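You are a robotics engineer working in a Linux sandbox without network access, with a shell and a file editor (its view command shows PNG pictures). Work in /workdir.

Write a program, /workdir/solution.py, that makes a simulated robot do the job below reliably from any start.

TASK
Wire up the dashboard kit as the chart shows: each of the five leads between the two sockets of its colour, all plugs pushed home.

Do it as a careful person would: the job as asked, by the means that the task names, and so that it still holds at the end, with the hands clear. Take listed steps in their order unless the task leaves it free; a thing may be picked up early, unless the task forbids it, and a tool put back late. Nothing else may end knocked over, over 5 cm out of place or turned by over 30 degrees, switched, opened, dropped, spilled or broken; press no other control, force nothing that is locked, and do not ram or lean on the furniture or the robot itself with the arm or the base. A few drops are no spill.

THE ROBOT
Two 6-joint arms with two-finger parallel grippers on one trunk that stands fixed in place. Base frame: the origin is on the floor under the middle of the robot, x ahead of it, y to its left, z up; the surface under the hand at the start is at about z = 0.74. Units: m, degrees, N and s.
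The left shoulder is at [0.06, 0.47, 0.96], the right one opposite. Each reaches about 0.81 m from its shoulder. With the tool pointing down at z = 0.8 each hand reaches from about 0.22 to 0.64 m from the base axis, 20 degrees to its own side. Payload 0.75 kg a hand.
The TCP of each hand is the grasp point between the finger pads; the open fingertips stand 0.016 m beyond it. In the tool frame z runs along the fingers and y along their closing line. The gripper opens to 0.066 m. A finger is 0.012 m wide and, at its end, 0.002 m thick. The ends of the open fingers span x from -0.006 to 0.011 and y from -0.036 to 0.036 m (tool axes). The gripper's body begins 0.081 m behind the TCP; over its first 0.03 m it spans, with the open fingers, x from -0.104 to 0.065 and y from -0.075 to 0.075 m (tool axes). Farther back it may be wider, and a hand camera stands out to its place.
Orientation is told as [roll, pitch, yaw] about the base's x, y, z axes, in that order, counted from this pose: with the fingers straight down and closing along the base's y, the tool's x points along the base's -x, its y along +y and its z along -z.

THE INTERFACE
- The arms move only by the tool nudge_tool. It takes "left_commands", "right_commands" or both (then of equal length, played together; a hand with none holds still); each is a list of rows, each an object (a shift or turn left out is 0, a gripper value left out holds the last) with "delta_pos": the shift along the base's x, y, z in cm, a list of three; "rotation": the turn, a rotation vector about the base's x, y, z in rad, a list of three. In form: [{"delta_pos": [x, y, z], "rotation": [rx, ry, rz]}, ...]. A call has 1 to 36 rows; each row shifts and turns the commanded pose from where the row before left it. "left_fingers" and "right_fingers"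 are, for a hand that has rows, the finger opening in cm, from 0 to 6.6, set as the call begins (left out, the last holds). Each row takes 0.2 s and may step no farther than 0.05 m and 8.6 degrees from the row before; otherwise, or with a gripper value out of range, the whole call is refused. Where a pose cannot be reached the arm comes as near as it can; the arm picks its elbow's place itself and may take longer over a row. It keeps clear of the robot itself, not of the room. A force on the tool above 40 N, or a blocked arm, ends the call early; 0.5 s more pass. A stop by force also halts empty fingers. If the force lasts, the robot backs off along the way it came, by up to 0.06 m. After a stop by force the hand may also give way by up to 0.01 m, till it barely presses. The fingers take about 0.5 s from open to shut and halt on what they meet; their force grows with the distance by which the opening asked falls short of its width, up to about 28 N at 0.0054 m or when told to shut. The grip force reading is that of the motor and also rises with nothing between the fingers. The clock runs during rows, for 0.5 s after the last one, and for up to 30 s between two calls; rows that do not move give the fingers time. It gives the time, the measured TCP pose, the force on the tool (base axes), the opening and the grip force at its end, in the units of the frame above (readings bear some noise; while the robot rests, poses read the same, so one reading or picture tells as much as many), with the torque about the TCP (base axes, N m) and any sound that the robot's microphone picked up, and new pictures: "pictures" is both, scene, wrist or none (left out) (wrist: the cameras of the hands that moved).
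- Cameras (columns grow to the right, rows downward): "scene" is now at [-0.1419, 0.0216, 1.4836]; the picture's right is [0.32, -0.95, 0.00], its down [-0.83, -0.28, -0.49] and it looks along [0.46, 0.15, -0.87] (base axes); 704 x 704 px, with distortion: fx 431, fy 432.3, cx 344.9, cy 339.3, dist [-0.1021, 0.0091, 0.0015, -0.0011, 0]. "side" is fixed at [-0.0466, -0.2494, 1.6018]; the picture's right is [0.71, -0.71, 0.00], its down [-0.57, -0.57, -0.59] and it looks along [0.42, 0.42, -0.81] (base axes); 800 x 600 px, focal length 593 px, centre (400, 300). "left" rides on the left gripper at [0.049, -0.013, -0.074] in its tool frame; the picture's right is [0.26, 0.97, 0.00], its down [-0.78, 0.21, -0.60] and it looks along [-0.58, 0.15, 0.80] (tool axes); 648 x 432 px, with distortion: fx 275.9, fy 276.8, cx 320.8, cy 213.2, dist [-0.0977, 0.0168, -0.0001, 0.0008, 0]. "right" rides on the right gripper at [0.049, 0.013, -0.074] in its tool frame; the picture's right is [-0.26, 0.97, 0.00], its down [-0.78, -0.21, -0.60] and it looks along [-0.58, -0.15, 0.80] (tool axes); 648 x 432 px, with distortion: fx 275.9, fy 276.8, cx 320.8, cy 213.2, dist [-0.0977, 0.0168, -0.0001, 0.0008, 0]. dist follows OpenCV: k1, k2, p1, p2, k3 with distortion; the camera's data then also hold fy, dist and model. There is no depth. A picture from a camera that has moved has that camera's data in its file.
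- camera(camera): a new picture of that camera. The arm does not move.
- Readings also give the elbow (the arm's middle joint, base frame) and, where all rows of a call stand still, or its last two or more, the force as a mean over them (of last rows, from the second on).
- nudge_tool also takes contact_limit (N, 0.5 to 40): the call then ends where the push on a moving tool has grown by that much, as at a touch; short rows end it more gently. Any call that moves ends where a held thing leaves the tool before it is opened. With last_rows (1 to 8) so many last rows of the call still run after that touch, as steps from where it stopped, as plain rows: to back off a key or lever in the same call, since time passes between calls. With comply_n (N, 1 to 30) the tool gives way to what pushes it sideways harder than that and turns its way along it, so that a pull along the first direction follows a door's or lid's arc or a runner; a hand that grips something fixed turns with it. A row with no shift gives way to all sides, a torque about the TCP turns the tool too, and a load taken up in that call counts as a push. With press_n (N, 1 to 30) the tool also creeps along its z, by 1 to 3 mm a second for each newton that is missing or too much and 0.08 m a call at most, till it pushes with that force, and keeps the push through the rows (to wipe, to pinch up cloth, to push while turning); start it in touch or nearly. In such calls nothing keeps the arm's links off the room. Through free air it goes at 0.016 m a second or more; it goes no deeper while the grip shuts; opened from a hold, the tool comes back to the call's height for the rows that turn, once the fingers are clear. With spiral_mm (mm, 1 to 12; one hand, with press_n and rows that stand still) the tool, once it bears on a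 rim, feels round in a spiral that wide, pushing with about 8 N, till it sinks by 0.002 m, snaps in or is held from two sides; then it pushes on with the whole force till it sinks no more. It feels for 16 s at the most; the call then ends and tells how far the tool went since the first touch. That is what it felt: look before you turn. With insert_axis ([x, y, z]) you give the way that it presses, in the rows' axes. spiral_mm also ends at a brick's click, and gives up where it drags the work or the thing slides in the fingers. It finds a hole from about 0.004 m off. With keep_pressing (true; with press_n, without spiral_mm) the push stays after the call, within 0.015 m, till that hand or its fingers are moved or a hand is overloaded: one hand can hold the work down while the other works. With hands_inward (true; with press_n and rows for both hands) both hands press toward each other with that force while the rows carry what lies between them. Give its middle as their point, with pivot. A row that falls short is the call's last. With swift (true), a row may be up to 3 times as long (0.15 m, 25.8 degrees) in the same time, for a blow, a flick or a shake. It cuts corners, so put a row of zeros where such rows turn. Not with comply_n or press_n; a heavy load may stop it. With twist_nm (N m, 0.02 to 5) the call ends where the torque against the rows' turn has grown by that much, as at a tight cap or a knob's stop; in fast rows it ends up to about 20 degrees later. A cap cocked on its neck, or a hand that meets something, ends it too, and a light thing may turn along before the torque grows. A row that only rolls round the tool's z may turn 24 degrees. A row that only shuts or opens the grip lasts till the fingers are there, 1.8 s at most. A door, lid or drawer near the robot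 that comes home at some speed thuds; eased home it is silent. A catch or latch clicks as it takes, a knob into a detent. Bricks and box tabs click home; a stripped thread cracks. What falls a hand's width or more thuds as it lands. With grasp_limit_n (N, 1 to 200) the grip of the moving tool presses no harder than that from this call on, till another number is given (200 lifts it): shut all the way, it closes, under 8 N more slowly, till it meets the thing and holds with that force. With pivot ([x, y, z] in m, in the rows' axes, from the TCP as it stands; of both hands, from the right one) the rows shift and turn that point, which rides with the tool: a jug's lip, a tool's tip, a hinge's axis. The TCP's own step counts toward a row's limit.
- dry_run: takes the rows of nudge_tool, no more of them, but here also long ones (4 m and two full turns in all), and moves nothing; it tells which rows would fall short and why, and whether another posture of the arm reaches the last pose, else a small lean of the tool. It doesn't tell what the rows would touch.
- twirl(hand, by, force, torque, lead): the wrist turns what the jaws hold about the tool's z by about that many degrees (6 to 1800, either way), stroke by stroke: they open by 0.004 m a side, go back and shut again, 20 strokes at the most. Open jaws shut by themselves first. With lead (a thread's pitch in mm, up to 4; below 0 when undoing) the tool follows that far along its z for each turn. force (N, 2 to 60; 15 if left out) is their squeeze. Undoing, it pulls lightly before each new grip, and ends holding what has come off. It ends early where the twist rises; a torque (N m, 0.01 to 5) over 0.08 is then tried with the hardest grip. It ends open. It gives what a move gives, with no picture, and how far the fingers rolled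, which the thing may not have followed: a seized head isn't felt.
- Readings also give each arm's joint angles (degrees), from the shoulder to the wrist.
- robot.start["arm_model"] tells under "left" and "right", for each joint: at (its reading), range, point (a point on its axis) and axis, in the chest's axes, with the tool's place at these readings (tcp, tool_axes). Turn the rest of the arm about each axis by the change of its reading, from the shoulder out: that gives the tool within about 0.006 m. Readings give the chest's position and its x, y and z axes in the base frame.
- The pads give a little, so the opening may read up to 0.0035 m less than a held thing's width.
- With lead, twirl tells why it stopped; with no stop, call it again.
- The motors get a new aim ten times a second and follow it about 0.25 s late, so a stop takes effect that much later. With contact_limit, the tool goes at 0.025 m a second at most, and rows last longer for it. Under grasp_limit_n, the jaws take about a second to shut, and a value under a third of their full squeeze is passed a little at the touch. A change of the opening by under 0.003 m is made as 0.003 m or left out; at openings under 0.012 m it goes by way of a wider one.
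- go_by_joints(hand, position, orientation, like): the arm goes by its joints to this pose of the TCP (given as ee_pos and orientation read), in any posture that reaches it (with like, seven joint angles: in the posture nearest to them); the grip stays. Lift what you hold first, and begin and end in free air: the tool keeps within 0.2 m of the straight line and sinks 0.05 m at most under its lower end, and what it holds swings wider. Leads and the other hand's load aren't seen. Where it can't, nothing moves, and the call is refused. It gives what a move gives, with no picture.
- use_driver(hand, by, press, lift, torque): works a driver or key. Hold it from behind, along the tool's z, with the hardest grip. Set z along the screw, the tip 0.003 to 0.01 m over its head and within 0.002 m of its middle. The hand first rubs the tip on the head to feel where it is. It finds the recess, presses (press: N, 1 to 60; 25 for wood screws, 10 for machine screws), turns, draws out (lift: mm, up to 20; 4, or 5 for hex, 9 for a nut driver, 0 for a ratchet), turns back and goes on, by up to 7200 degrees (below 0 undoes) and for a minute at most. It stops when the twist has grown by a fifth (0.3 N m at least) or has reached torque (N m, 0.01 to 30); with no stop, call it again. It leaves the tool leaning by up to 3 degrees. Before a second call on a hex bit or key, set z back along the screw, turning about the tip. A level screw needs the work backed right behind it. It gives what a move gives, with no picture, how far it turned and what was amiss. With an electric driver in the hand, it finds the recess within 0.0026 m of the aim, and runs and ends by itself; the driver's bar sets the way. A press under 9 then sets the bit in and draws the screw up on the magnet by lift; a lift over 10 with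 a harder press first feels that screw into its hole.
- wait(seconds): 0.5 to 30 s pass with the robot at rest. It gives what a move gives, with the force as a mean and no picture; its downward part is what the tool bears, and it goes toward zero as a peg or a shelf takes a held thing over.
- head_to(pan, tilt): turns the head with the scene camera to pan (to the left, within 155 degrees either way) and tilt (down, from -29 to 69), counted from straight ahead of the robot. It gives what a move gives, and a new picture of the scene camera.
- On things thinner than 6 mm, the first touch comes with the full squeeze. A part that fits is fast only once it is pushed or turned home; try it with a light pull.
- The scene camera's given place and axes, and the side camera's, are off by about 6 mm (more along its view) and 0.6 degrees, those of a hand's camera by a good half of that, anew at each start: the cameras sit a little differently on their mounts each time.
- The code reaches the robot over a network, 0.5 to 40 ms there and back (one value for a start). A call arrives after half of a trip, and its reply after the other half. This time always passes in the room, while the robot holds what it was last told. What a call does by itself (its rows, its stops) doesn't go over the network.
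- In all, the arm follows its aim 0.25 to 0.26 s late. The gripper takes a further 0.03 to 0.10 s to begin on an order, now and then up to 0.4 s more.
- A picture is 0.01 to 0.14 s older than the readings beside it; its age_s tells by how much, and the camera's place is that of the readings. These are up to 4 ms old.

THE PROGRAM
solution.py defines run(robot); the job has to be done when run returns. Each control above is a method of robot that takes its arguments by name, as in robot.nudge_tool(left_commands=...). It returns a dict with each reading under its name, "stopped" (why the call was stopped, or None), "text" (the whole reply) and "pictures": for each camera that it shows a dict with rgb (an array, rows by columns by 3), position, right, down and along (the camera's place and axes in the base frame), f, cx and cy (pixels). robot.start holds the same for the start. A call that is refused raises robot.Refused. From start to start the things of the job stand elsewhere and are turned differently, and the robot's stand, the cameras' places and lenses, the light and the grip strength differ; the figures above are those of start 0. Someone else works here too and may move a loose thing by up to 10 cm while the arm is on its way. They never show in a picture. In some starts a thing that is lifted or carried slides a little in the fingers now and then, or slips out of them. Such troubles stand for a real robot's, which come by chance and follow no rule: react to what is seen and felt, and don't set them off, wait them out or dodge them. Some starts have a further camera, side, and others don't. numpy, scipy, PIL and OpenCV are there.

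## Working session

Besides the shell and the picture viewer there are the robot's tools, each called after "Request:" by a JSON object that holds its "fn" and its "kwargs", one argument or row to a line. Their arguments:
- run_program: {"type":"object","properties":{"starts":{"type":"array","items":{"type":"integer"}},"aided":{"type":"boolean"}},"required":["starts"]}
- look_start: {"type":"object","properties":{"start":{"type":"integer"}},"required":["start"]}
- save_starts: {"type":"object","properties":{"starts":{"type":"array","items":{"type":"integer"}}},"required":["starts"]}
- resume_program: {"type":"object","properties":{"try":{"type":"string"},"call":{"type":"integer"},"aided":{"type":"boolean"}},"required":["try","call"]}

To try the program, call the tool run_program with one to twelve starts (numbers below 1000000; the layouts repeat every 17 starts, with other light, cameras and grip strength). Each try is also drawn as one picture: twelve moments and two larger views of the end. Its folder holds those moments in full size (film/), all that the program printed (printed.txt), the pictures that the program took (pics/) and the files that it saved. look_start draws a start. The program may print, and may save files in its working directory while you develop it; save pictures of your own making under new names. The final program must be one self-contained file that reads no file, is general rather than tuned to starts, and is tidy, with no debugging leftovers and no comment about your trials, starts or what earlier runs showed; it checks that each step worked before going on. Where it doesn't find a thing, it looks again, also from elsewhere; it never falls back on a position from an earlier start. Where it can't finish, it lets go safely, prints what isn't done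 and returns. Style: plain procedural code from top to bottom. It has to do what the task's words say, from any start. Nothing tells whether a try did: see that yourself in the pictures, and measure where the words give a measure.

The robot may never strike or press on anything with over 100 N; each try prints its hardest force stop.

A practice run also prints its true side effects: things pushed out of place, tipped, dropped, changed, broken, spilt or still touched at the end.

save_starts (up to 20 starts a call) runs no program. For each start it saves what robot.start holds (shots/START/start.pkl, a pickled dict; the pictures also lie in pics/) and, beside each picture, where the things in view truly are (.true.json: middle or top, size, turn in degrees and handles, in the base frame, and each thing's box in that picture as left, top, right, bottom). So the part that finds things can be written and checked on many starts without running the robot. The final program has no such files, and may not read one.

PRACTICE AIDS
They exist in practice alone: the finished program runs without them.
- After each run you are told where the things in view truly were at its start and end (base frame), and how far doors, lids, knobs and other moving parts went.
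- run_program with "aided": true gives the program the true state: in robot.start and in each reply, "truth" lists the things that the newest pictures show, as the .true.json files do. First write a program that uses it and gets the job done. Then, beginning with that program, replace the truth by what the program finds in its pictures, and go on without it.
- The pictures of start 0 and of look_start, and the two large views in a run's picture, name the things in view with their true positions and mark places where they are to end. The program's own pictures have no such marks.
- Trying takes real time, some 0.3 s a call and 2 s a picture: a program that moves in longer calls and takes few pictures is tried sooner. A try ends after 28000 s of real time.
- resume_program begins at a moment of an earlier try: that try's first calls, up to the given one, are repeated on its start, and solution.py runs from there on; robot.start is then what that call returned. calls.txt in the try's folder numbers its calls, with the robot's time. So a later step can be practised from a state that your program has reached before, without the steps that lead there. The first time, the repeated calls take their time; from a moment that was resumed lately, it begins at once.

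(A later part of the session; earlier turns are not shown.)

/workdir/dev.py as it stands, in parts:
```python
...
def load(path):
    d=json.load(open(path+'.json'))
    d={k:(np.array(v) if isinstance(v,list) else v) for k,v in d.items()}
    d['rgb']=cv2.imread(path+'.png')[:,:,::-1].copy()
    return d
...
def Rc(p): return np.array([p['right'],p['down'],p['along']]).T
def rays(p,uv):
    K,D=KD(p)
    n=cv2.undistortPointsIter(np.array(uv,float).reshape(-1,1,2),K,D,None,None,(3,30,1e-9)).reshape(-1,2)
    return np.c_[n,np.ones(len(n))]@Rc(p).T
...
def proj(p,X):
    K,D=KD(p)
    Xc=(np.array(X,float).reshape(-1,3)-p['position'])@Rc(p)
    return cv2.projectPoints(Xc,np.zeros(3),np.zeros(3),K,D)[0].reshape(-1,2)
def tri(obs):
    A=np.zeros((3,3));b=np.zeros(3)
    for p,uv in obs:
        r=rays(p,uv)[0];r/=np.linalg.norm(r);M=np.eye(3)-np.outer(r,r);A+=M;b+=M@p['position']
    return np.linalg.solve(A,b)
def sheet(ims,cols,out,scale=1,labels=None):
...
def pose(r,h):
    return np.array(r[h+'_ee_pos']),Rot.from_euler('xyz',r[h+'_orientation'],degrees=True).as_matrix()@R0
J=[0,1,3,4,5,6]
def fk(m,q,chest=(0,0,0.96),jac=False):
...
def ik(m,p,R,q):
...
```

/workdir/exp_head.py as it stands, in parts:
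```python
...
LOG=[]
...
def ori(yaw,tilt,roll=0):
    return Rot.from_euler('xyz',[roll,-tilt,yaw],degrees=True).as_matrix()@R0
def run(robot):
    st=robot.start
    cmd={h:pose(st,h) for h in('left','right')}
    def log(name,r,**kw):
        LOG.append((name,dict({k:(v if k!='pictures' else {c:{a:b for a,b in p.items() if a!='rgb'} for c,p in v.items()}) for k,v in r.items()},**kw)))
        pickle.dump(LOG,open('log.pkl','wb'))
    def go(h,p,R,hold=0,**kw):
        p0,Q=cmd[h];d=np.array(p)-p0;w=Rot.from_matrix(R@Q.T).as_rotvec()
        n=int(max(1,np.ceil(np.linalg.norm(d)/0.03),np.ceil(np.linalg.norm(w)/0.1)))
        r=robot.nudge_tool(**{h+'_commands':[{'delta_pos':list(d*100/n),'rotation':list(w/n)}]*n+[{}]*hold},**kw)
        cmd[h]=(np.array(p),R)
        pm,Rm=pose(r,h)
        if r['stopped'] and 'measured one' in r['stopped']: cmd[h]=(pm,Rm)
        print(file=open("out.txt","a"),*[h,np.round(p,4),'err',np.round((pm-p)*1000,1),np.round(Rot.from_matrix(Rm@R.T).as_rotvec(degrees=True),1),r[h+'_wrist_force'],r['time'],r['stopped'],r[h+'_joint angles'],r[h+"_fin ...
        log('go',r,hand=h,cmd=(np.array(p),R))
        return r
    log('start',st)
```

View /workdir/tmp/a.png

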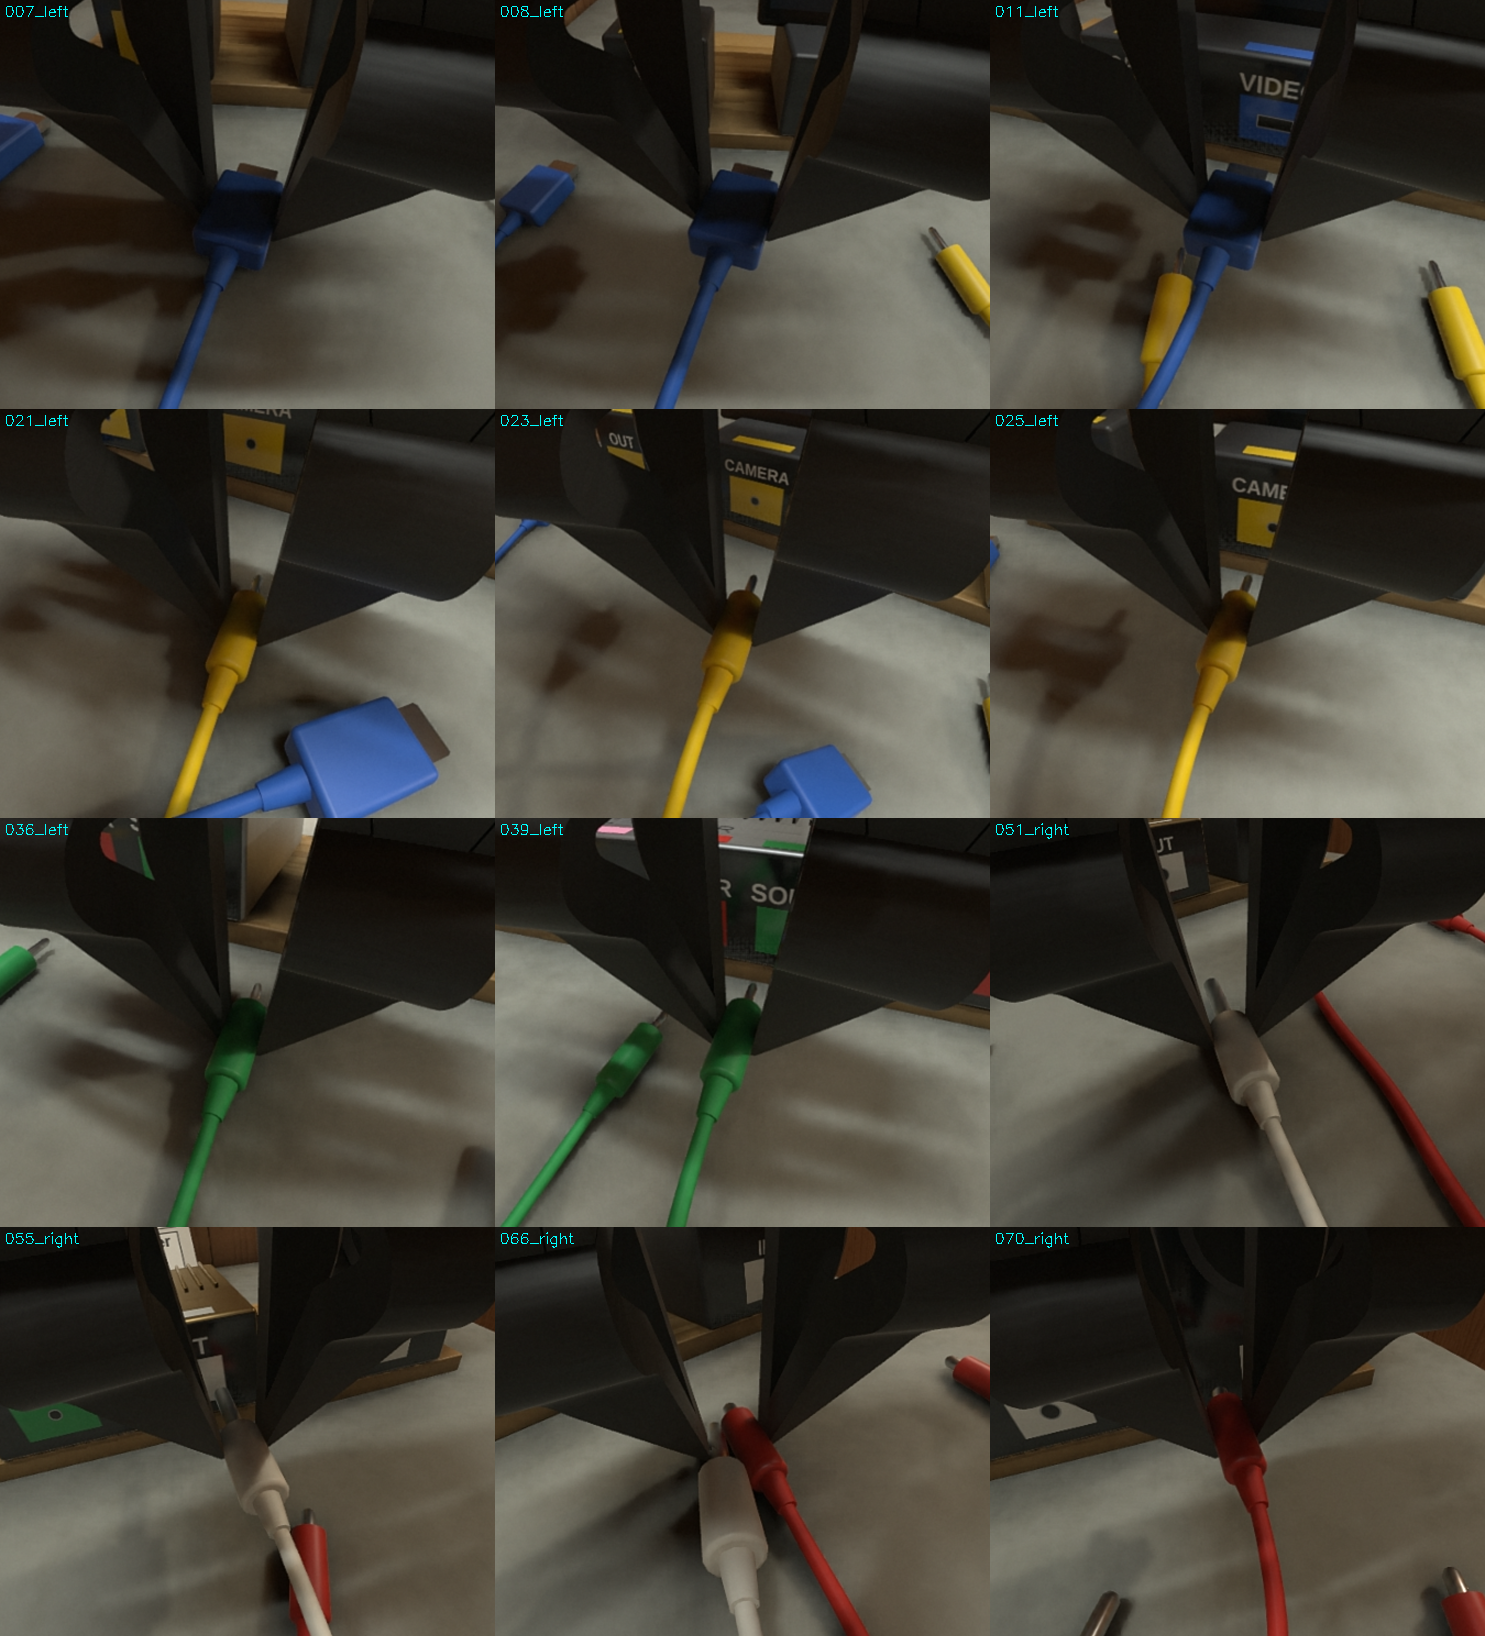

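```bash
cd /workdir; python3 -c "
from dev import *
for run in ('003_start0','003_start5','003_start11','004_start11'):
  L=pickle.load(open(f'runs/{run}/log.pkl','rb'))
  M=L[0][1]['arm_model'];E=[];Tq=[]
  for n,r in L[1:]:
    h=r['hand']
    if h!='left':continue
    q=np.array(r[h+'_joint angles'])[J]
    qc,_=ik(M[h],*r['cmd'],q);qm,_=ik(M[h],*pose(r,h),q)
    if run[2]=='3' and abs(r['cmd'][0][1]-.26)>.01: continue
    Jm=fk(M[h],qm,jac=True)[2]
    E.append(np.radians(qm-qc));Tq.append(Jm.T@np.r_[r[h+'_wrist_force'],r[h+'_ft_torque']])
  E=np.array(E);Tq=np.array(Tq)
  print(run,[(np.polyfit(E[:,j],Tq[:,j],1)[0].round(0).item(),np.corrcoef(E[:,j],Tq[:,j])[0,1].round(2).item()) for j in range(6)],Tq.std(0))
"
python3 -c "
from dev import *
g=lambda x:(255*(x/255.)**0.5).clip(0,255).astype(np.uint8)
ims=[]
for f in ('003_start0/pics/013_left','004_start11/pics/036_left'):
  im=cv2.resize(g(load('runs/'+f)['rgb']),None,fx=2,fy=2,interpolation=cv2.INTER_CUBIC)
  for u in range(0,648,50): cv2.line(im,(2*u,0),(2*u,12),(0,255,255));cv2.putText(im,str(u),(2*u,24),0,.4,(0,255,255))
  for v in range(0,432,50): cv2.line(im,(0,2*v),(12,2*v),(0,255,255));cv2.putText(im,str(v),(14,2*v),0,.4,(0,255,255))
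  ims.append(im)
sheet(ims,1,'tmp/a.png')"
```

```text
003_start0 [(29.0, 0.38), (5.0, 0.11), (187.0, 0.91), (-5.0, -0.13), (-37.0, -0.23), (-3.0, -0.35)] [0.2523 0.5379 1.5696 0.067  0.8382 0.0281]
003_start5 [(36.0, 0.48), (7.0, 0.17), (163.0, 0.94), (5.0, 0.14), (-30.0, -0.22), (-4.0, -0.38)] [0.2402 0.4771 1.388  0.0749 0.7429 0.0379]
003_start11 [(21.0, 0.21), (6.0, 0.13), (166.0, 0.95), (20.0, 0.45), (-51.0, -0.4), (-5.0, -0.52)] [0.2975 0.5049 1.4295 0.1028 0.7572 0.0342]
004_start11 [(12.0, 0.15), (62.0, 0.65), (127.0, 0.73), (1.0, 0.09), (11.0, 0.12), (1.0, 0.27)] [0.3223 1.8105 1.487  0.0804 0.6983 0.0335]
```

View /workdir/tmp/a.png

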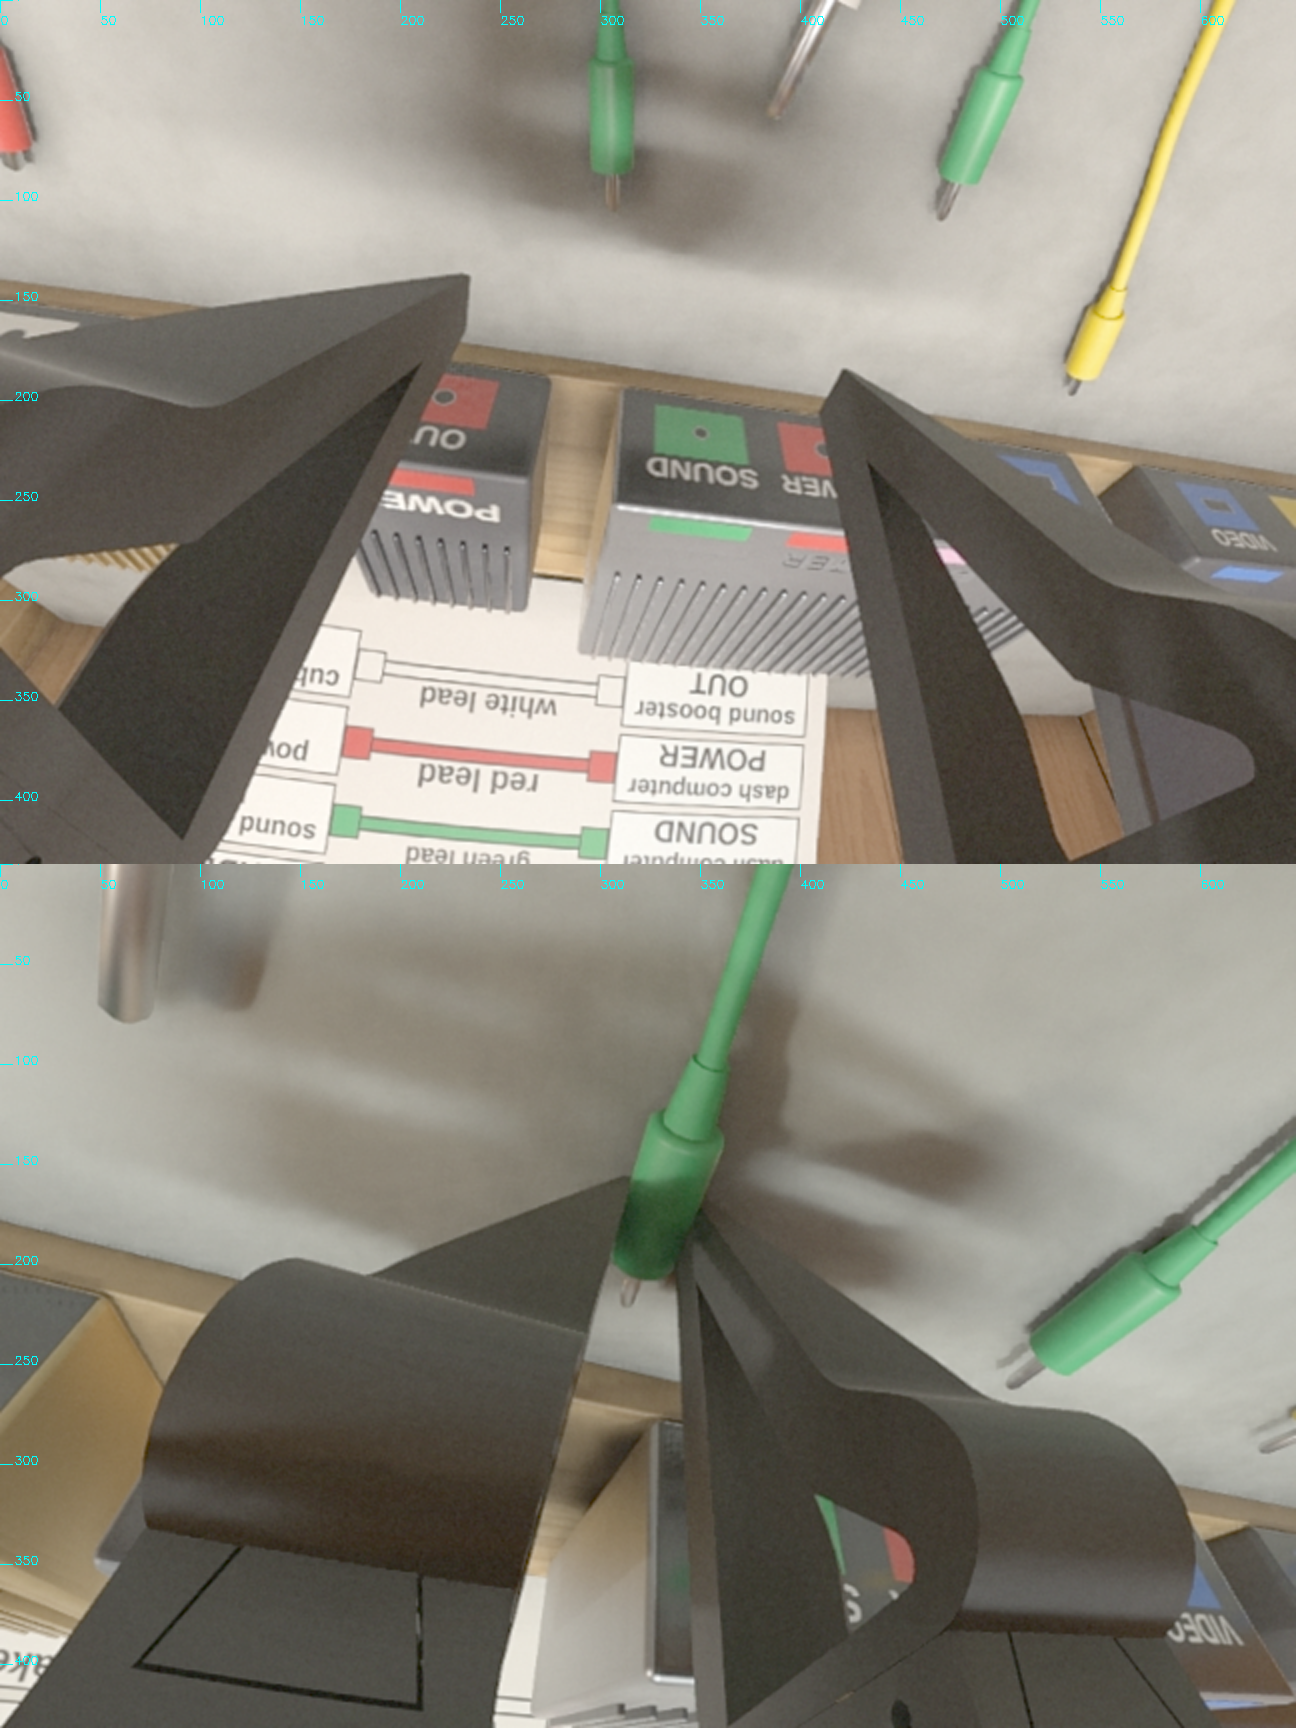

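```bash
cd /workdir; python3 -c "
from dev import *
L=pickle.load(open('runs/004_start11/log.pkl','rb'))
for h in ('left','right'):
  A=[]
  for n,r in L:
    if h in r.get('pictures',{}):
      p=r['pictures'][h];P,R=pose(r,h);A.append(np.r_[R.T@(p['position']-P),(R.T@Rc(p)).ravel()])
  A=np.array(A);print(h,A.mean(0).round(5),A.std(0).max())
  if h=='left': cp,cR=A.mean(0)[:3],A.mean(0)[3:].reshape(3,3)
p=load('runs/004_start11/pics/036_left');p.update(position=cp,right=cR[:,0],down=cR[:,1],along=cR[:,2])
def ony(uv,y):
  r=rays(p,uv)[0];return (cp+r*(y-cp[1])/r[1])*1000
g=.0659/2
print('open A',[ony(u,-g).round(1) for u in [(234.5,137.5),(232,165),(105,432),(105,203),(40,193),(0,198)]])
print('open B',[ony(u,g).round(1) for u in [(421.5,184),(410.5,205),(452,432),(560,293),(610,303),(648,322)]])
g=.0106/2
print('shut B',[ony(u,g).round(1) for u in [(349,432),(417,260),(455,266),(489,320),(478,380)]])
def t2(a,ga,b,gb):
  q=dict(p);q['position']=cp-[0,ga,0];w=dict(p);w['position']=cp-[0,gb,0];return tri([(q,a),(w,b)])*1000
print('tip',t2((234.5,137.5),-.033,(421.5,184),.033),t2((232,165),-.033,(410.5,205),.033),'kink',t2((292,235),-g,(417,260),g),t2((105,203),-.033,(560,293),.033))
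def sym(a,b):
  from scipy.optimize import least_squares
  s=least_squares(lambda x:np.r_[proj(p,[x[0],-g-x[1],x[2]])[0]-a,proj(p,[x[0],g+x[1],x[2]])[0]-b],[.01,.01,-.02],x_scale=.01);return s.x*1000,s.cost
print(sym((185,206),(490,268)),sym((145,198),(540,274)),sym((72,310),(597,360)),sym((73,332),(585,388)),sym((258,362),(478,382)))
"
python3 -c "
from dev import *
g=lambda x:(255*(x/255.)**0.5).clip(0,255).astype(np.uint8)
sheet([g(load(f'shots/{s}/pics/000_left')['rgb'][110:230,190:470]) for s in range(1,17)],4,'tmp/a.png',1.2)"
```

```text
left [ 0.0486 -0.0129 -0.0735  0.2553 -0.7754 -0.5776  0.9669  0.204   0.1536 -0.0013 -0.5976  0.8017] 0.0006836680840868283
right [ 0.0488  0.0127 -0.0731 -0.2568 -0.7752 -0.5771  0.9665 -0.2069 -0.1522 -0.0015 -0.5968  0.8024] 0.0006659486843361034
open A [array([  6.6, -33. ,  18.3]), array([ -4.3, -33. ,  18.2]), array([ -9. , -33. , -63.1]), array([ 25.6, -33. , -48.5]), array([ 31.8, -33. , -55.7]), array([ 33.4, -33. , -58.7])]
open B [array([11.1, 32.9,  7.6]), array([ 2.2, 32.9,  7.4]), array([-13. ,  33. , -57.6]), array([ 25. ,  32.9, -48.5]), array([ 29.7,  32.9, -53.8]), array([ 31.5,  33. , -57.9])]
shut B [array([ -2.4,   5.3, -60.8]), array([ 27.3,   5.3, -49.5]), array([ 32.4,   5.3, -55. ]), array([ 33.1,   5.3, -61.6]), array([ 29.4,   5.3, -64.8])]
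tip [ 9.8599  1.6749 10.7709] [ 0.2587  1.7494 10.4966] kink [ 34.5643  -6.1967 -57.5945] [ 25.2005  -0.1491 -48.374 ]
(array([ 20.6736,  21.4589, -40.2878]), np.float64(0.5307971004885386)) (array([ 26.1201,  23.758 , -46.4871]), np.float64(1.7001753139822429)) (array([ 24.933 ,  23.1874, -60.8657]), np.float64(70.30453730374607)) (array([ 22.0918,  23.3804, -61.9612]), np.float64(0.25446486306951993)) (array([ 22.1902,   6.6794, -61.8471]), np.float64(0.15918427700484353))
```

View /workdir/tmp/a.png

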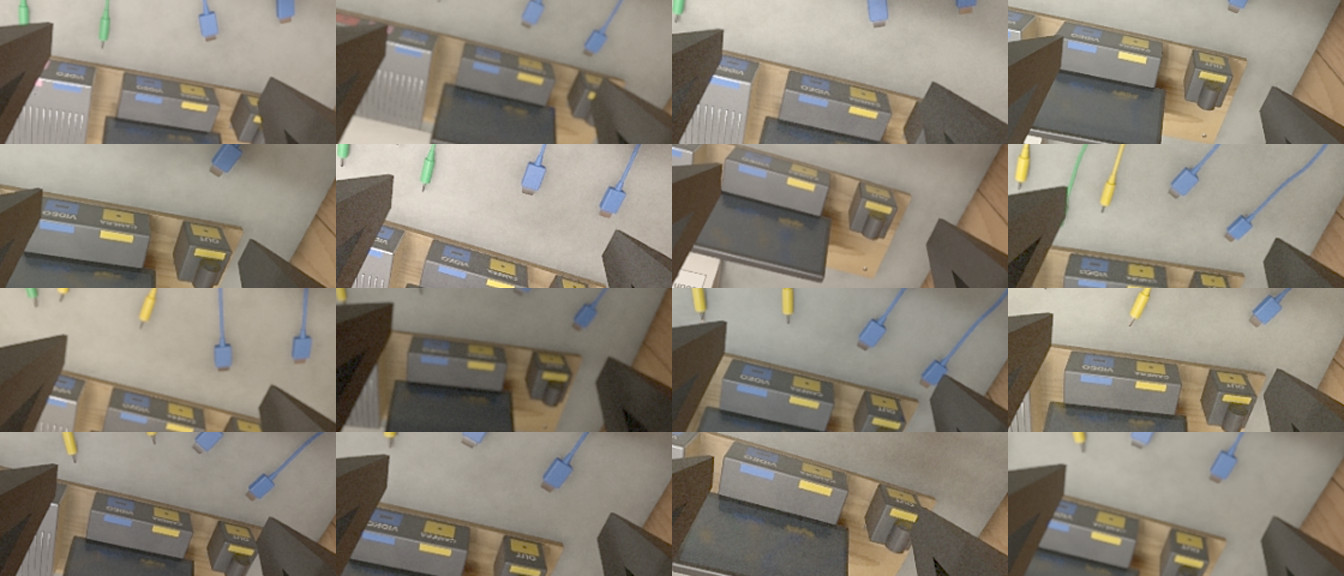

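```bash
cd /workdir; cp exp_head.py solution.py; cat >> solution.py <<'E'
    tr=st['truth'];out=open('out2.txt','w',buffering=1)
    def plug(c,k): return sorted([t for t in tr if t['name']==c+' lead plug'],key=lambda t:-t['centre'][1])[k]
    def held(r,h,c):
        p=pose(r,h)[0];return min([t for t in r['truth'] if t['name']==c+' lead plug'],key=lambda t:np.linalg.norm(t['centre']-p))
    go('right',[0.33,-0.35,0.97],ori(0,10))
    off=np.array([0.003,0.001,0.002])
    for h,c,k,sy,t,off in (('left','yellow',0,.353,10,off),('left','blue',1,.193,10,off),('left','green',1,-.047,10,off),('right','white',1,-.292,20,np.array([0.006,0.012,-.003]))):
        S=np.array([0.498-sy*.007,0.2019+sy,0.775])
        P=plug(c,k);yaw=P['yaw']+90;p=np.array(P['centre'])+off;a=ori(yaw,0)[:,0];ln=P['size'][2]
        if c=='white': p=p+a*0.008
        if h=='right': go('left',[0.35,0.4,0.9],ori(0,5))
        go(h,p+[0,0,0.09],ori(yaw,t),**{h+'_fingers':4.0})
        go(h,p+[0,0,0.005],ori(yaw,t))
        go(h,p+[0,0,0.005],ori(yaw,t),hold=4,**{h+'_fingers':0})
        go(h,p+[0,0,0.06],ori(yaw,t))
        go(h,[0.42,S[1],0.81],ori(0,t))
        r=go(h,[0.44,S[1],0.785],ori(0,t),pictures='wrist')
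        for it in range(6):
            T=held(r,h,c);e=S-[ln/2+0.008,0,0]-T['centre'];print(c,T,e,file=out)
            if it==5:break
            r=go(h,cmd[h][0]+e,Rot.from_euler('z',-(T['yaw']+90)*(it<2),degrees=True).as_matrix()@cmd[h][1],pictures='wrist')
        r=robot.nudge_tool(**{h+'_commands':[{}]*8},press_n=20,spiral_mm=5,insert_axis=[1,0,0],pictures='wrist');log('press',r)
        print('\n'.join(l for l in r['text'].split('\n') if not l.startswith(('chest','head','left' if h=='right' else 'right'))),held(r,h,c),file=out)
        r=robot.nudge_tool(**{h+'_commands':[{}]*3},pictures='wrist');log('after',r)
        print('after',r[h+'_ee_pos'],r[h+'_wrist_force'],held(r,h,c),file=out)
        cmd[h]=pose(r,h)
        r=go(h,cmd[h][0],cmd[h][1],hold=2,pictures='wrist',**{h+'_fingers':3})
        print('open',r[h+'_ee_pos'],r[h+'_wrist_force'],held(r,h,c),file=out)
        r=go(h,cmd[h][0]+[-0.02,0,0.06],cmd[h][1],pictures='wrist')
        print('up',held(r,h,c),'\n',file=out)
E
```

```text
(no output)
```

Request:
{"fn": "run_program", "kwargs": {
  "starts": [11],
  "aided": true
}}

```text
start 11: the program ran to its end; ended at 126 s after 62 calls; force stops 4, the hardest at 51 N; side effects: none; picture: runs/005_start11/film.png
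truly, at the start (base frame, m): yellow patch lead middle [0.312, 0.334, 0.743]; yellow lead plug middle [0.416, 0.41, 0.746], turned -77.0 degrees; yellow lead plug middle [0.439, 0.312, 0.746], turned -77.0 degrees; blue patch lead middle [0.327, 0.595, 0.743]; blue lead plug middle [0.453, 0.61, 0.746], turned -106.0 degrees; blue lead plug middle [0.425, 0.514, 0.746], turned -106.0 degrees; green patch lead middle [0.323, 0.146, 0.743]; green lead plug middle [0.439, 0.202, 0.746], turned -87.0 degrees; green lead plug middle [0.444, 0.102, 0.746], turned -87.0 degrees; red patch lead middle [0.287, -0.114, 0.743]; red lead plug middle [0.414, -0.114, 0.746], turned -113.0 degrees; red lead plug middle [0.374, -0.206, 0.746], turned -113.0 degrees; white patch lead middle [0.278, 0.028, 0.743]; white lead plug middle [0.404, 0.034, 0.747], turned -110.0 degrees; white lead plug middle [0.369, -0.06, 0.747], turned -110.0 degrees
truly, at the end (base frame, m): yellow patch lead middle [0.349, 0.458, 0.744]; yellow lead plug middle [0.47, 0.56, 0.746], turned -74.0 degrees; yellow lead plug middle [0.437, 0.317, 0.746], turned -128.0 degrees; blue patch lead middle [0.328, 0.595, 0.743]; blue lead plug middle [0.453, 0.61, 0.746], turned -106.0 degrees; blue lead plug middle [0.426, 0.517, 0.746], turned -104.0 degrees; green patch lead middle [0.335, 0.138, 0.743]; green lead plug middle [0.443, 0.205, 0.746], turned -75.0 degrees; green lead plug middle [0.449, 0.151, 0.746], turned -62.0 degrees; red patch lead middle [0.287, -0.114, 0.743]; red lead plug middle [0.414, -0.114, 0.746], turned -113.0 degrees; red lead plug middle [0.374, -0.206, 0.746], turned -113.0 degrees; white patch lead middle [0.335, -0.055, 0.752]; white lead plug middle [0.407, 0.04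, 0.747], turned -75.0 degrees; white lead plug middle [0.481, -0.092, 0.772], turned -91.0 degrees; wiring chart middle [0.776, 0.085, 0.873], turned -88.0 degrees
```

```bash
cd /workdir; sed "s/'name'[^,]*, //; s/'size[^]]*], //; s/'foot_top_z'://; s/, 'box[^]]*]//" runs/005_start11/out2.txt
```

```text
yellow {'centre': [0.429, 0.553, 0.774], 'yaw': -90.0, 'tilt': 89,  [0.767, 0.781]} [0.032529 0.0019   0.001   ]
yellow {'centre': [0.464, 0.554, 0.776], 'yaw': -89.0, 'tilt': 89,  [0.769, 0.782]} [-0.002471  0.0009   -0.001   ]
yellow {'centre': [0.464, 0.554, 0.775], 'yaw': -90.0, 'tilt': 89,  [0.769, 0.782]} [-0.002471  0.0009    0.      ]
yellow {'centre': [0.464, 0.556, 0.775], 'yaw': -90.0, 'tilt': 89,  [0.769, 0.781]} [-0.002471 -0.0011    0.      ]
yellow {'centre': [0.459, 0.554, 0.772], 'yaw': -90.0, 'tilt': 89,  [0.765, 0.778]} [0.002529 0.0009   0.003   ]
yellow {'centre': [0.458, 0.554, 0.771], 'yaw': -90.0, 'tilt': 89,  [0.765, 0.778]} [0.003529 0.0009   0.004   ]
time: 33.4
left_ee_pos: [0.4819, 0.5631, 0.7812]
left_orientation: [-0.8, -8.3, -1.3]
left_wrist_force: [-16.5, -4.9, 1.2]
left_mean force: [-14.55, 0.71, 1.71]
left_ft_torque: [0.04, -0.14, -0.03]
left_finger_gap: 0.0106
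left_grip_force: 33.1
left_joint angles: [-13.8, 28.7, 0.0, 107.3, 4.9, 36.4, -19.0]
left_elbow: [0.251, 0.517, 1.195]
left joints allow a turn about the tool's z of: [150.0, -190.0]
the left tool went since the first touch: [0.0056, 0.005, -0.0044] {'centre': [0.475, 0.562, 0.768], 'yaw': -94.0, 'tilt': 118,  [0.75, 0.787]}
after [0.4819, 0.5632, 0.7812] [-16.0, -5.5, 1.1] {'centre': [0.475, 0.562, 0.768], 'yaw': -94.0, 'tilt': 118,  [0.75, 0.787]}
open [0.4853, 0.5655, 0.7835] [-12.5, -3.1, 1.0] {'centre': [0.47, 0.56, 0.746], 'yaw': -75.0, 'tilt': 90,  [0.74, 0.752]}
up {'centre': [0.47, 0.56, 0.746], 'yaw': -75.0, 'tilt': 90,  [0.74, 0.752]} 

blue {'centre': [0.426, 0.517, 0.746], 'yaw': -104.0, 'tilt': 90,  [0.74, 0.752]} [ 0.039149 -0.1221    0.029   ]
blue {'centre': [0.426, 0.517, 0.746], 'yaw': -104.0, 'tilt': 90,  [0.74, 0.752]} [ 0.039149 -0.1221    0.029   ]
blue {'centre': [0.426, 0.517, 0.746], 'yaw': -104.0, 'tilt': 90,  [0.74, 0.752]} [ 0.039149 -0.1221    0.029   ]
blue {'centre': [0.426, 0.517, 0.746], 'yaw': -104.0, 'tilt': 90,  [0.74, 0.752]} [ 0.039149 -0.1221    0.029   ]
blue {'centre': [0.426, 0.517, 0.746], 'yaw': -104.0, 'tilt': 90,  [0.74, 0.752]} [ 0.039149 -0.1221    0.029   ]
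blue {'centre': [0.426, 0.517, 0.746], 'yaw': -104.0, 'tilt': 90,  [0.74, 0.752]} [ 0.039149 -0.1221    0.029   ]
time: 70.8
left_ee_pos: [0.574, 0.2313, 0.8405]
left_orientation: [15.5, -3.8, 24.7]
left_wrist_force: [-4.8, 2.0, 1.3]
left_mean force: [-13.34, 4.83, 1.44]
left_ft_torque: [-0.1, -0.06, -0.01]
left_finger_gap: 0.0
left_grip_force: 0.1
left_joint angles: [29.1, 69.2, 0.0, 16.7, -12.4, 104.3, 52.4]
left_elbow: [0.323, 0.3229, 1.0109]
left hand out of reach, approached as far as the arm can: row 8 (row 8: joint 2 at its end (1 is at the shoulder); short by 0.0 m and 0.0 degrees)
left joints allow a turn about the tool's z of: [220.0, -120.0]
the left tool went since the first touch: [0.0768, -0.0144, 0.0206]
stops so far: 4, the hardest at 51 N {'centre': [0.426, 0.517, 0.746], 'yaw': -104.0, 'tilt': 90,  [0.74, 0.752]}
after [0.5741, 0.2314, 0.8407] [-4.2, 2.3, 0.3] {'centre': [0.426, 0.517, 0.746], 'yaw': -104.0, 'tilt': 90,  [0.74, 0.752]}
open [0.5756, 0.2306, 0.8472] [-1.2, 0.4, 0.5] {'centre': [0.426, 0.517, 0.746], 'yaw': -104.0, 'tilt': 90,  [0.74, 0.752]}
up {'centre': [0.426, 0.517, 0.746], 'yaw': -104.0, 'tilt': 90,  [0.74, 0.752]} 

green {'centre': [0.43, 0.162, 0.772], 'yaw': -89.0, 'tilt': 89,  [0.766, 0.779]} [ 0.034329 -0.0071    0.003   ]
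green {'centre': [0.466, 0.154, 0.775], 'yaw': -90.0, 'tilt': 90,  [0.768, 0.781]} [-0.001671  0.0009    0.      ]
green {'centre': [0.467, 0.153, 0.774], 'yaw': -90.0, 'tilt': 90,  [0.768, 0.781]} [-0.002671  0.0019    0.001   ]
green {'centre': [0.463, 0.156, 0.771], 'yaw': -90.0, 'tilt': 89,  [0.764, 0.777]} [ 0.001329 -0.0011    0.004   ]
green {'centre': [0.462, 0.157, 0.771], 'yaw': -90.0, 'tilt': 89,  [0.764, 0.777]} [ 0.002329 -0.0021    0.004   ]
green {'centre': [0.464, 0.156, 0.775], 'yaw': -90.0, 'tilt': 89,  [0.769, 0.782]} [ 0.000329 -0.0011    0.      ]
time: 99.0
left_ee_pos: [0.4901, 0.1488, 0.8083]
left_orientation: [1.6, -3.4, -2.2]
left_wrist_force: [-2.1, 1.4, 0.0]
left_mean force: [-17.46, 2.64, 2.25]
left_ft_torque: [-0.09, -0.04, 0.01]
left_finger_gap: 0.0107
left_grip_force: 33.3
left_joint angles: [38.0, 45.4, 0.0, 68.2, -3.6, 64.6, 37.4]
left_elbow: [0.261, 0.3128, 1.128]
left joints allow a turn about the tool's z of: [210.0, -130.0]
the left tool went since the first touch: [0.0114, 0.0013, 0.0129]
stops so far: 4, the hardest at 51 N
stopped in row 8 (left hand): it sank and bears again, or is held from two sides; the commanded pose is now the measured one {'centre': [0.48, 0.152, 0.802], 'yaw': -85.0, 'tilt': 39,  [0.778, 0.826]}
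after [0.4901, 0.1488, 0.8083] [-0.6, 1.9, -0.3] {'centre': [0.48, 0.152, 0.802], 'yaw': -85.0, 'tilt': 39,  [0.778, 0.826]}
open [0.4902, 0.149, 0.8083] [1.6, -2.3, 2.5] {'centre': [0.449, 0.151, 0.746], 'yaw': -62.0, 'tilt': 90,  [0.74, 0.752]}
up {'centre': [0.449, 0.151, 0.746], 'yaw': -62.0, 'tilt': 90,  [0.74, 0.752]} 

white {'centre': [0.437, -0.103, 0.778], 'yaw': -90.0, 'tilt': 89,  [0.77, 0.787]} [ 0.021044  0.0129   -0.003   ]
white {'centre': [0.457, -0.088, 0.775], 'yaw': -90.0, 'tilt': 89,  [0.766, 0.783]} [ 0.001044 -0.0021    0.      ]
white {'centre': [0.459, -0.09, 0.774], 'yaw': -90.0, 'tilt': 89,  [0.766, 0.783]} [-9.56e-04 -1.00e-04  1.00e-03]
white {'centre': [0.46, -0.09, 0.774], 'yaw': -90.0, 'tilt': 89,  [0.766, 0.783]} [-1.956e-03 -1.000e-04  1.000e-03]
white {'centre': [0.459, -0.089, 0.774], 'yaw': -90.0, 'tilt': 89,  [0.766, 0.783]} [-0.000956 -0.0011    0.001   ]
white {'centre': [0.458, -0.091, 0.772], 'yaw': -90.0, 'tilt': 89,  [0.764, 0.781]} [4.4e-05 9.0e-04 3.0e-03]
time: 121.9
right_ee_pos: [0.4815, -0.0849, 0.7847]
right_orientation: [-0.7, -18.1, 1.5]
right_wrist_force: [-1.2, -1.4, 0.3]
right_mean force: [-10.59, -8.14, 2.39]
right_ft_torque: [0.17, -0.02, 0.11]
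right_finger_gap: 0.0126
right_grip_force: 32.4
right_joint angles: [47.0, 48.1, 0.0, 70.1, -17.2, 50.8, 55.3]
right_elbow: [0.2389, -0.2769, 1.1159]
right joints allow a turn about the tool's z of: [120.0, -230.0]
the right tool went since the first touch: [0.0075, -0.0002, -0.0007]
stops so far: 4, the hardest at 51 N
stopped in row 8 (right hand): it sank and bears again, or is held from two sides; the commanded pose is now the measured one {'centre': [0.481, -0.091, 0.772], 'yaw': -91.0, 'tilt': 90,  [0.764, 0.78]}
after [0.4814, -0.0849, 0.7847] [0.0, 0.1, 1.5] {'centre': [0.481, -0.091, 0.772], 'yaw': -91.0, 'tilt': 90,  [0.764, 0.78]}
open [0.4816, -0.0847, 0.7846] [3.1, 2.6, 0.0] {'centre': [0.481, -0.092, 0.772], 'yaw': -91.0, 'tilt': 90,  [0.764, 0.78]}
up {'centre': [0.481, -0.092, 0.772], 'yaw': -91.0, 'tilt': 90,  [0.764, 0.78]} 
```

```bash
cd /workdir; cp exp_head.py solution.py; python3 - <<'E'
s=open('dev.py').read()
k=s[s.index('J=[0,1,3'):]
t=open('solution.py').read().replace('def run(robot):',k+'def run(robot):')
open('solution.py','w').write(t)
open('exp_head.py','w').write(t)
E
cat >> solution.py <<'E'
    go('right',[0.33,-0.35,0.97],ori(0,10))
    h='left';m=st['arm_model'][h];rng=np.random.default_rng(0)
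    go(h,[0.44,0.33,0.83],ori(0,10),left_fingers=0)
    r=go(h,[0.45,0.33,0.80],ori(0,10))
    q=ik(m,*cmd[h],np.array(r['left_joint angles'])[J])[0]
    for j in range(6):
        st_=[.25,.3,.25,.25,.25,.25][j];n=[5,12,9,5,6,5][j]
        for d in [1]*n+[-1]*(n+n//2)+[1]*(n//2):
            q[j]+=d*st_*(-1 if j==1 else 1);go(h,*fk(m,q));LOG[-1][1]['tag']=('sweep',j)
    # push on the computer's face and on the table
    for name,p0,d in (('x',[0.475,0.27,0.80],[1,0,0]),('z',[0.46,0.33,0.775],[0,0,-1])):
        go(h,np.array(p0)+[-.02,0,0.01],ori(0,10))
        for s in list(range(0,50,5))+list(range(50,-1,-10)):
            r=go(h,np.array(p0)+np.array(d)*s/1000,ori(0,10),hold=3);LOG[-1][1]['tag']=('push',name)
            if np.linalg.norm(r['left_wrist_force'])>31:break
        go(h,np.array(p0)+[-.02,0,0.01],ori(0,10))
    log('end',r)
E
```

```text
(no output)
```

Request:
{"fn": "run_program", "kwargs": {
  "starts": [11]
}}

```text
start 11: the program ran to its end; ended at 117 s after 143 calls; force stops 0; side effects: none; picture: runs/006_start11/film.png
truly, at the start (base frame, m): yellow patch lead middle [0.312, 0.334, 0.743]; yellow lead plug middle [0.416, 0.41, 0.746], turned -77.0 degrees; yellow lead plug middle [0.439, 0.312, 0.746], turned -77.0 degrees; blue patch lead middle [0.327, 0.595, 0.743]; blue lead plug middle [0.453, 0.61, 0.746], turned -106.0 degrees; blue lead plug middle [0.425, 0.514, 0.746], turned -106.0 degrees; green patch lead middle [0.323, 0.146, 0.743]; green lead plug middle [0.439, 0.202, 0.746], turned -87.0 degrees; green lead plug middle [0.444, 0.102, 0.746], turned -87.0 degrees; red patch lead middle [0.287, -0.114, 0.743]; red lead plug middle [0.414, -0.114, 0.746], turned -113.0 degrees; red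 lead plug middle [0.374, -0.206, 0.746], turned -113.0 degrees; white patch lead middle [0.278, 0.028, 0.743]; white lead plug middle [0.404, 0.034, 0.747], turned -110.0 degrees; white lead plug middle [0.369, -0.06, 0.747], turned -110.0 degrees
truly, at the end (base frame, m): yellow patch lead middle [0.312, 0.334, 0.743]; yellow lead plug middle [0.416, 0.41, 0.746], turned -77.0 degrees; yellow lead plug middle [0.439, 0.312, 0.746], turned -77.0 degrees; blue patch lead middle [0.327, 0.595, 0.743]; blue lead plug middle [0.453, 0.61, 0.746], turned -106.0 degrees; blue lead plug middle [0.425, 0.514, 0.746], turned -106.0 degrees; green patch lead middle [0.323, 0.146, 0.743]; green lead plug middle [0.439, 0.202, 0.746], turned -87.0 degrees; green lead plug middle [0.444, 0.102, 0.746], turned -87.0 degrees; red patch lead middle [0.287, -0.114, 0.743]; red lead plug middle [0.414, -0.114, 0.746], turned -113.0 degrees; red lead plug middle [0.374, -0.206, 0.746], turned -113.0 degrees; white patch lead middle [0.278, 0.028, 0.743]; white lead plug middle [0.404, 0.034, 0.747], turned -110.0 degrees; white lead plug middle [0.369, -0.06, 0.747], turned -110.0 degrees; wiring chart middle [0.776, 0.085, 0.873], turned -88.0 degrees
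```

```bash
cd /workdir; cat > an1.py <<'E'
from dev import *
import sys
L=pickle.load(open(sys.argv[1]+'/log.pkl','rb'))
M=L[0][1]['arm_model'];h='left';S={};E=[];W=[]
for n,r in L[1:]:
    if 'tag' not in r: continue
    q=np.array(r[h+'_joint angles'])[J]
    qc,_=ik(M[h],*r['cmd'],q);qm,_=ik(M[h],*pose(r,h),q);Jm=fk(M[h],qm,jac=True)[2]
    w=np.r_[r.get(h+'_mean force',r[h+'_wrist_force']),r[h+'_ft_torque']]
    if r['tag'][0]=='sweep': S.setdefault(r['tag'][1],[]).append((qc,qm));E.append(np.radians(qm-qc));W.append(w);J0=Jm
    else: print(r['tag'][1],(pose(r,h)[0]*1000).round(1),'e',(qm-qc).round(1),'w',w,'tau',(Jm.T@w).round(1))
for j,v in S.items():
    v=np.array(v);print(j,'q ',' '.join('%.2f'%x for x in v[:,1,j]-v[0,1,j]));print('  e',' '.join('%.2f'%x for x in v[:,1,j]-v[:,0,j]))
A=np.linalg.lstsq(np.c_[E,np.ones(len(E))],np.array(W),rcond=None)[0][:6].T;print(A.round(0));print((J0.T@A).round(0))
E
python3 an1.py runs/006_start11
```

```text
x [470.2 269.8 799.8] e [ 0.5 -0.7  1.5 -0.7 -1.1  1. ] w [-5.62  2.85  1.   -0.1  -0.15 -0.01] tau [-0.   0.4  2.   0.1  1.   0. ]
x [474.4 269.5 800.2] e [ 0.5 -0.9  1.6 -0.8 -1.1  1.1] w [-6.01  2.62  0.85 -0.05 -0.15 -0.04] tau [ 0.2  0.5  2.2  0.1  1.1 -0. ]
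x [479.6 269.5 799.9] e [ 0.5 -0.8  1.5 -0.8 -0.9  1. ] w [-5.69  2.97  0.85 -0.08 -0.18 -0.05] tau [-0.1  0.4  2.1  0.   1.  -0. ]
x [485.3 269.5 800.2] e [ 0.5 -0.8  1.5 -0.7 -1.1  0.8] w [-6.06  2.62  1.09 -0.06 -0.19 -0.04] tau [ 0.1  0.3  2.1  0.1  1.1 -0. ]
x [488.5 270.5 800.2] e [ 0.5 -1.   1.9 -0.7 -1.   0.9] w [-7.66  3.32  1.54 -0.06 -0.23 -0.02] tau [ 0.1  0.4  2.6  0.1  1.4 -0. ]
x [488.8 270.5 800. ] e [ 0.7 -1.2  2.1 -0.4 -0.1  0.5] w [-20.15   7.41   9.97  -0.25  -0.42  -0.12] tau [ 1.  -1.8  5.1  0.4  3.4 -0.1]
x [488.9 270.5 800. ] e [ 0.9 -1.4  2.5 -0.2  0.7  0.3] w [-30.95  11.32  14.79  -0.37  -0.56  -0.22] tau [ 1.5 -2.4  7.9  0.6  5.4 -0.2]
z [453.7 330.4 776.8] e [ 0.4 -1.   1.6 -0.7 -0.6  0.8] w [-4.97  1.71  1.54 -0.04 -0.07  0.  ] tau [0.  0.2 1.8 0.1 0.9 0. ]
z [453.4 330.5 771.7] e [ 0.4 -1.   1.5 -0.5 -0.4  0.6] w [-4.64  1.63  2.53  0.1   0.16  0.03] tau [-0.   0.1  1.7  0.   1.1  0. ]
z [453.6 331.  766. ] e [ 0.3 -0.9  1.4 -0.4 -0.4  0.4] w [-4.54  1.57  2.83  0.04  0.19  0.04] tau [-0.  -0.1  1.6  0.1  1.   0. ]
z [454.2 331.1 761.1] e [ 0.2 -0.8  1.3 -0.4 -0.3  0.2] w [-3.88  1.39  2.42  0.05  0.18  0.01] tau [-0.  -0.   1.4  0.1  0.9  0. ]
z [454.9 330.9 757.9] e [ 0.2 -1.   1.3 -0.5 -0.3  0.4] w [-6.3   2.39  6.49  0.    0.18  0.  ] tau [-0.1 -1.2  1.7  0.1  1.3 -0. ]
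z [455.2 330.9 757.7] e [ 0.2 -1.7  1.3 -0.3  0.5  0.2] w [-13.25   4.04  19.26   0.09   0.44   0.  ] tau [ 0.2 -4.8  2.2  0.1  2.5 -0. ]
z [455.3 330.9 757.5] e [ 0.2 -2.5  1.4 -0.3  1.   0.1] w [-19.77   6.06  30.6    0.15   0.75   0.01] tau [ 0.3 -7.9  3.   0.2  3.8 -0. ]
0 q  0.00 0.48 0.62 0.74 0.85 0.89 0.78 0.72 0.40 0.10 -0.10 -0.48 -0.36 -0.15
  e 0.02 0.25 0.13 0.01 -0.13 0.16 0.30 0.49 0.41 0.37 0.42 0.29 0.16 0.12
1 q  0.00 -0.05 -0.07 -0.07 -0.08 -0.14 -0.54 -0.71 -0.98 -1.34 -1.48 -1.81 -1.84 -1.88 -1.88 -1.88 -1.84 -1.85 -1.85 -1.63 -1.33 -1.02 -0.94 -0.61 -0.24 0.23 0.59 0.80 1.09 1.32 1.35 1.34 1.35 1.40 1.41 1.39
  e 0.01 0.25 0.53 0.83 1.12 1.36 1.27 1.40 1.42 1.36 1.53 1.50 1.17 0.83 0.52 0.22 -0.04 -0.34 -0.65 -0.72 -0.72 -0.71 -0.93 -0.90 -0.83 -0.66 -0.61 -0.70 -0.71 -0.78 -0.45 -0.16 0.16 0.51 0.82 1.10
2 q  0.00 0.40 0.84 0.95 1.05 1.51 1.68 1.78 2.18 2.18 1.96 1.78 1.71 1.46 1.22 0.80 0.67 0.48 0.15 -0.05 -0.37 -0.52 -0.59 -0.62 -0.60 -0.34
  e 0.49 0.64 0.83 0.69 0.54 0.75 0.67 0.52 0.67 0.92 0.95 1.02 1.21 1.20 1.21 1.05 1.16 1.22 1.14 1.19 1.12 1.23 0.90 0.62 0.40 0.40
3 q  0.00 -0.00 0.53 0.69 1.32 1.31 1.31 0.74 0.74 -0.10 -0.07 -0.06 -0.06 -0.08
  e -0.67 -0.92 -0.64 -0.73 -0.35 -0.11 0.14 -0.19 0.06 -0.52 -0.24 0.01 -0.24 -0.51
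4 q  0.00 0.18 0.18 0.79 0.80 0.78 0.87 0.86 0.99 0.74 0.76 0.18 0.09 -0.28 -0.23 -0.21 -0.33 -0.27
  e -0.70 -0.77 -1.02 -0.67 -0.90 -1.17 -0.83 -0.59 -0.22 -0.22 0.06 -0.28 -0.11 -0.23 0.06 -0.16 -0.53 -0.72
5 q  0.00 1.01 1.10 1.10 2.16 2.17 1.22 1.20 1.23 0.18 0.15 -0.67 -0.70 0.14
  e -0.19 0.56 0.41 0.15 0.97 1.22 0.52 0.76 1.04 0.23 0.46 -0.12 -0.39 0.20
[[ -10.  137. -335.  -43. -222.    9.]
 [-191.  -44.  161.  -16.   78.   22.]
 [ -42. -171.  -65.   49.   33.   35.]
 [  -7.   -1.   -2.   -1.    4.   -0.]
 [  -8.    0.    0.    2.    7.    4.]
 [   3.    1.    3.    3.    0.    3.]]
[[ 72.  -3. -19.   9.   0. -13.]
 [ -3.  46.  87. -13.  33. -11.]
 [-26. -19. 169.   4.  98.  -5.]
 [ 25.   0.   4.   7.   2.   0.]
 [-24. -23.  75.   6.  53.   3.]
 [  5.   1.   3.   3.  -1.   3.]]
```

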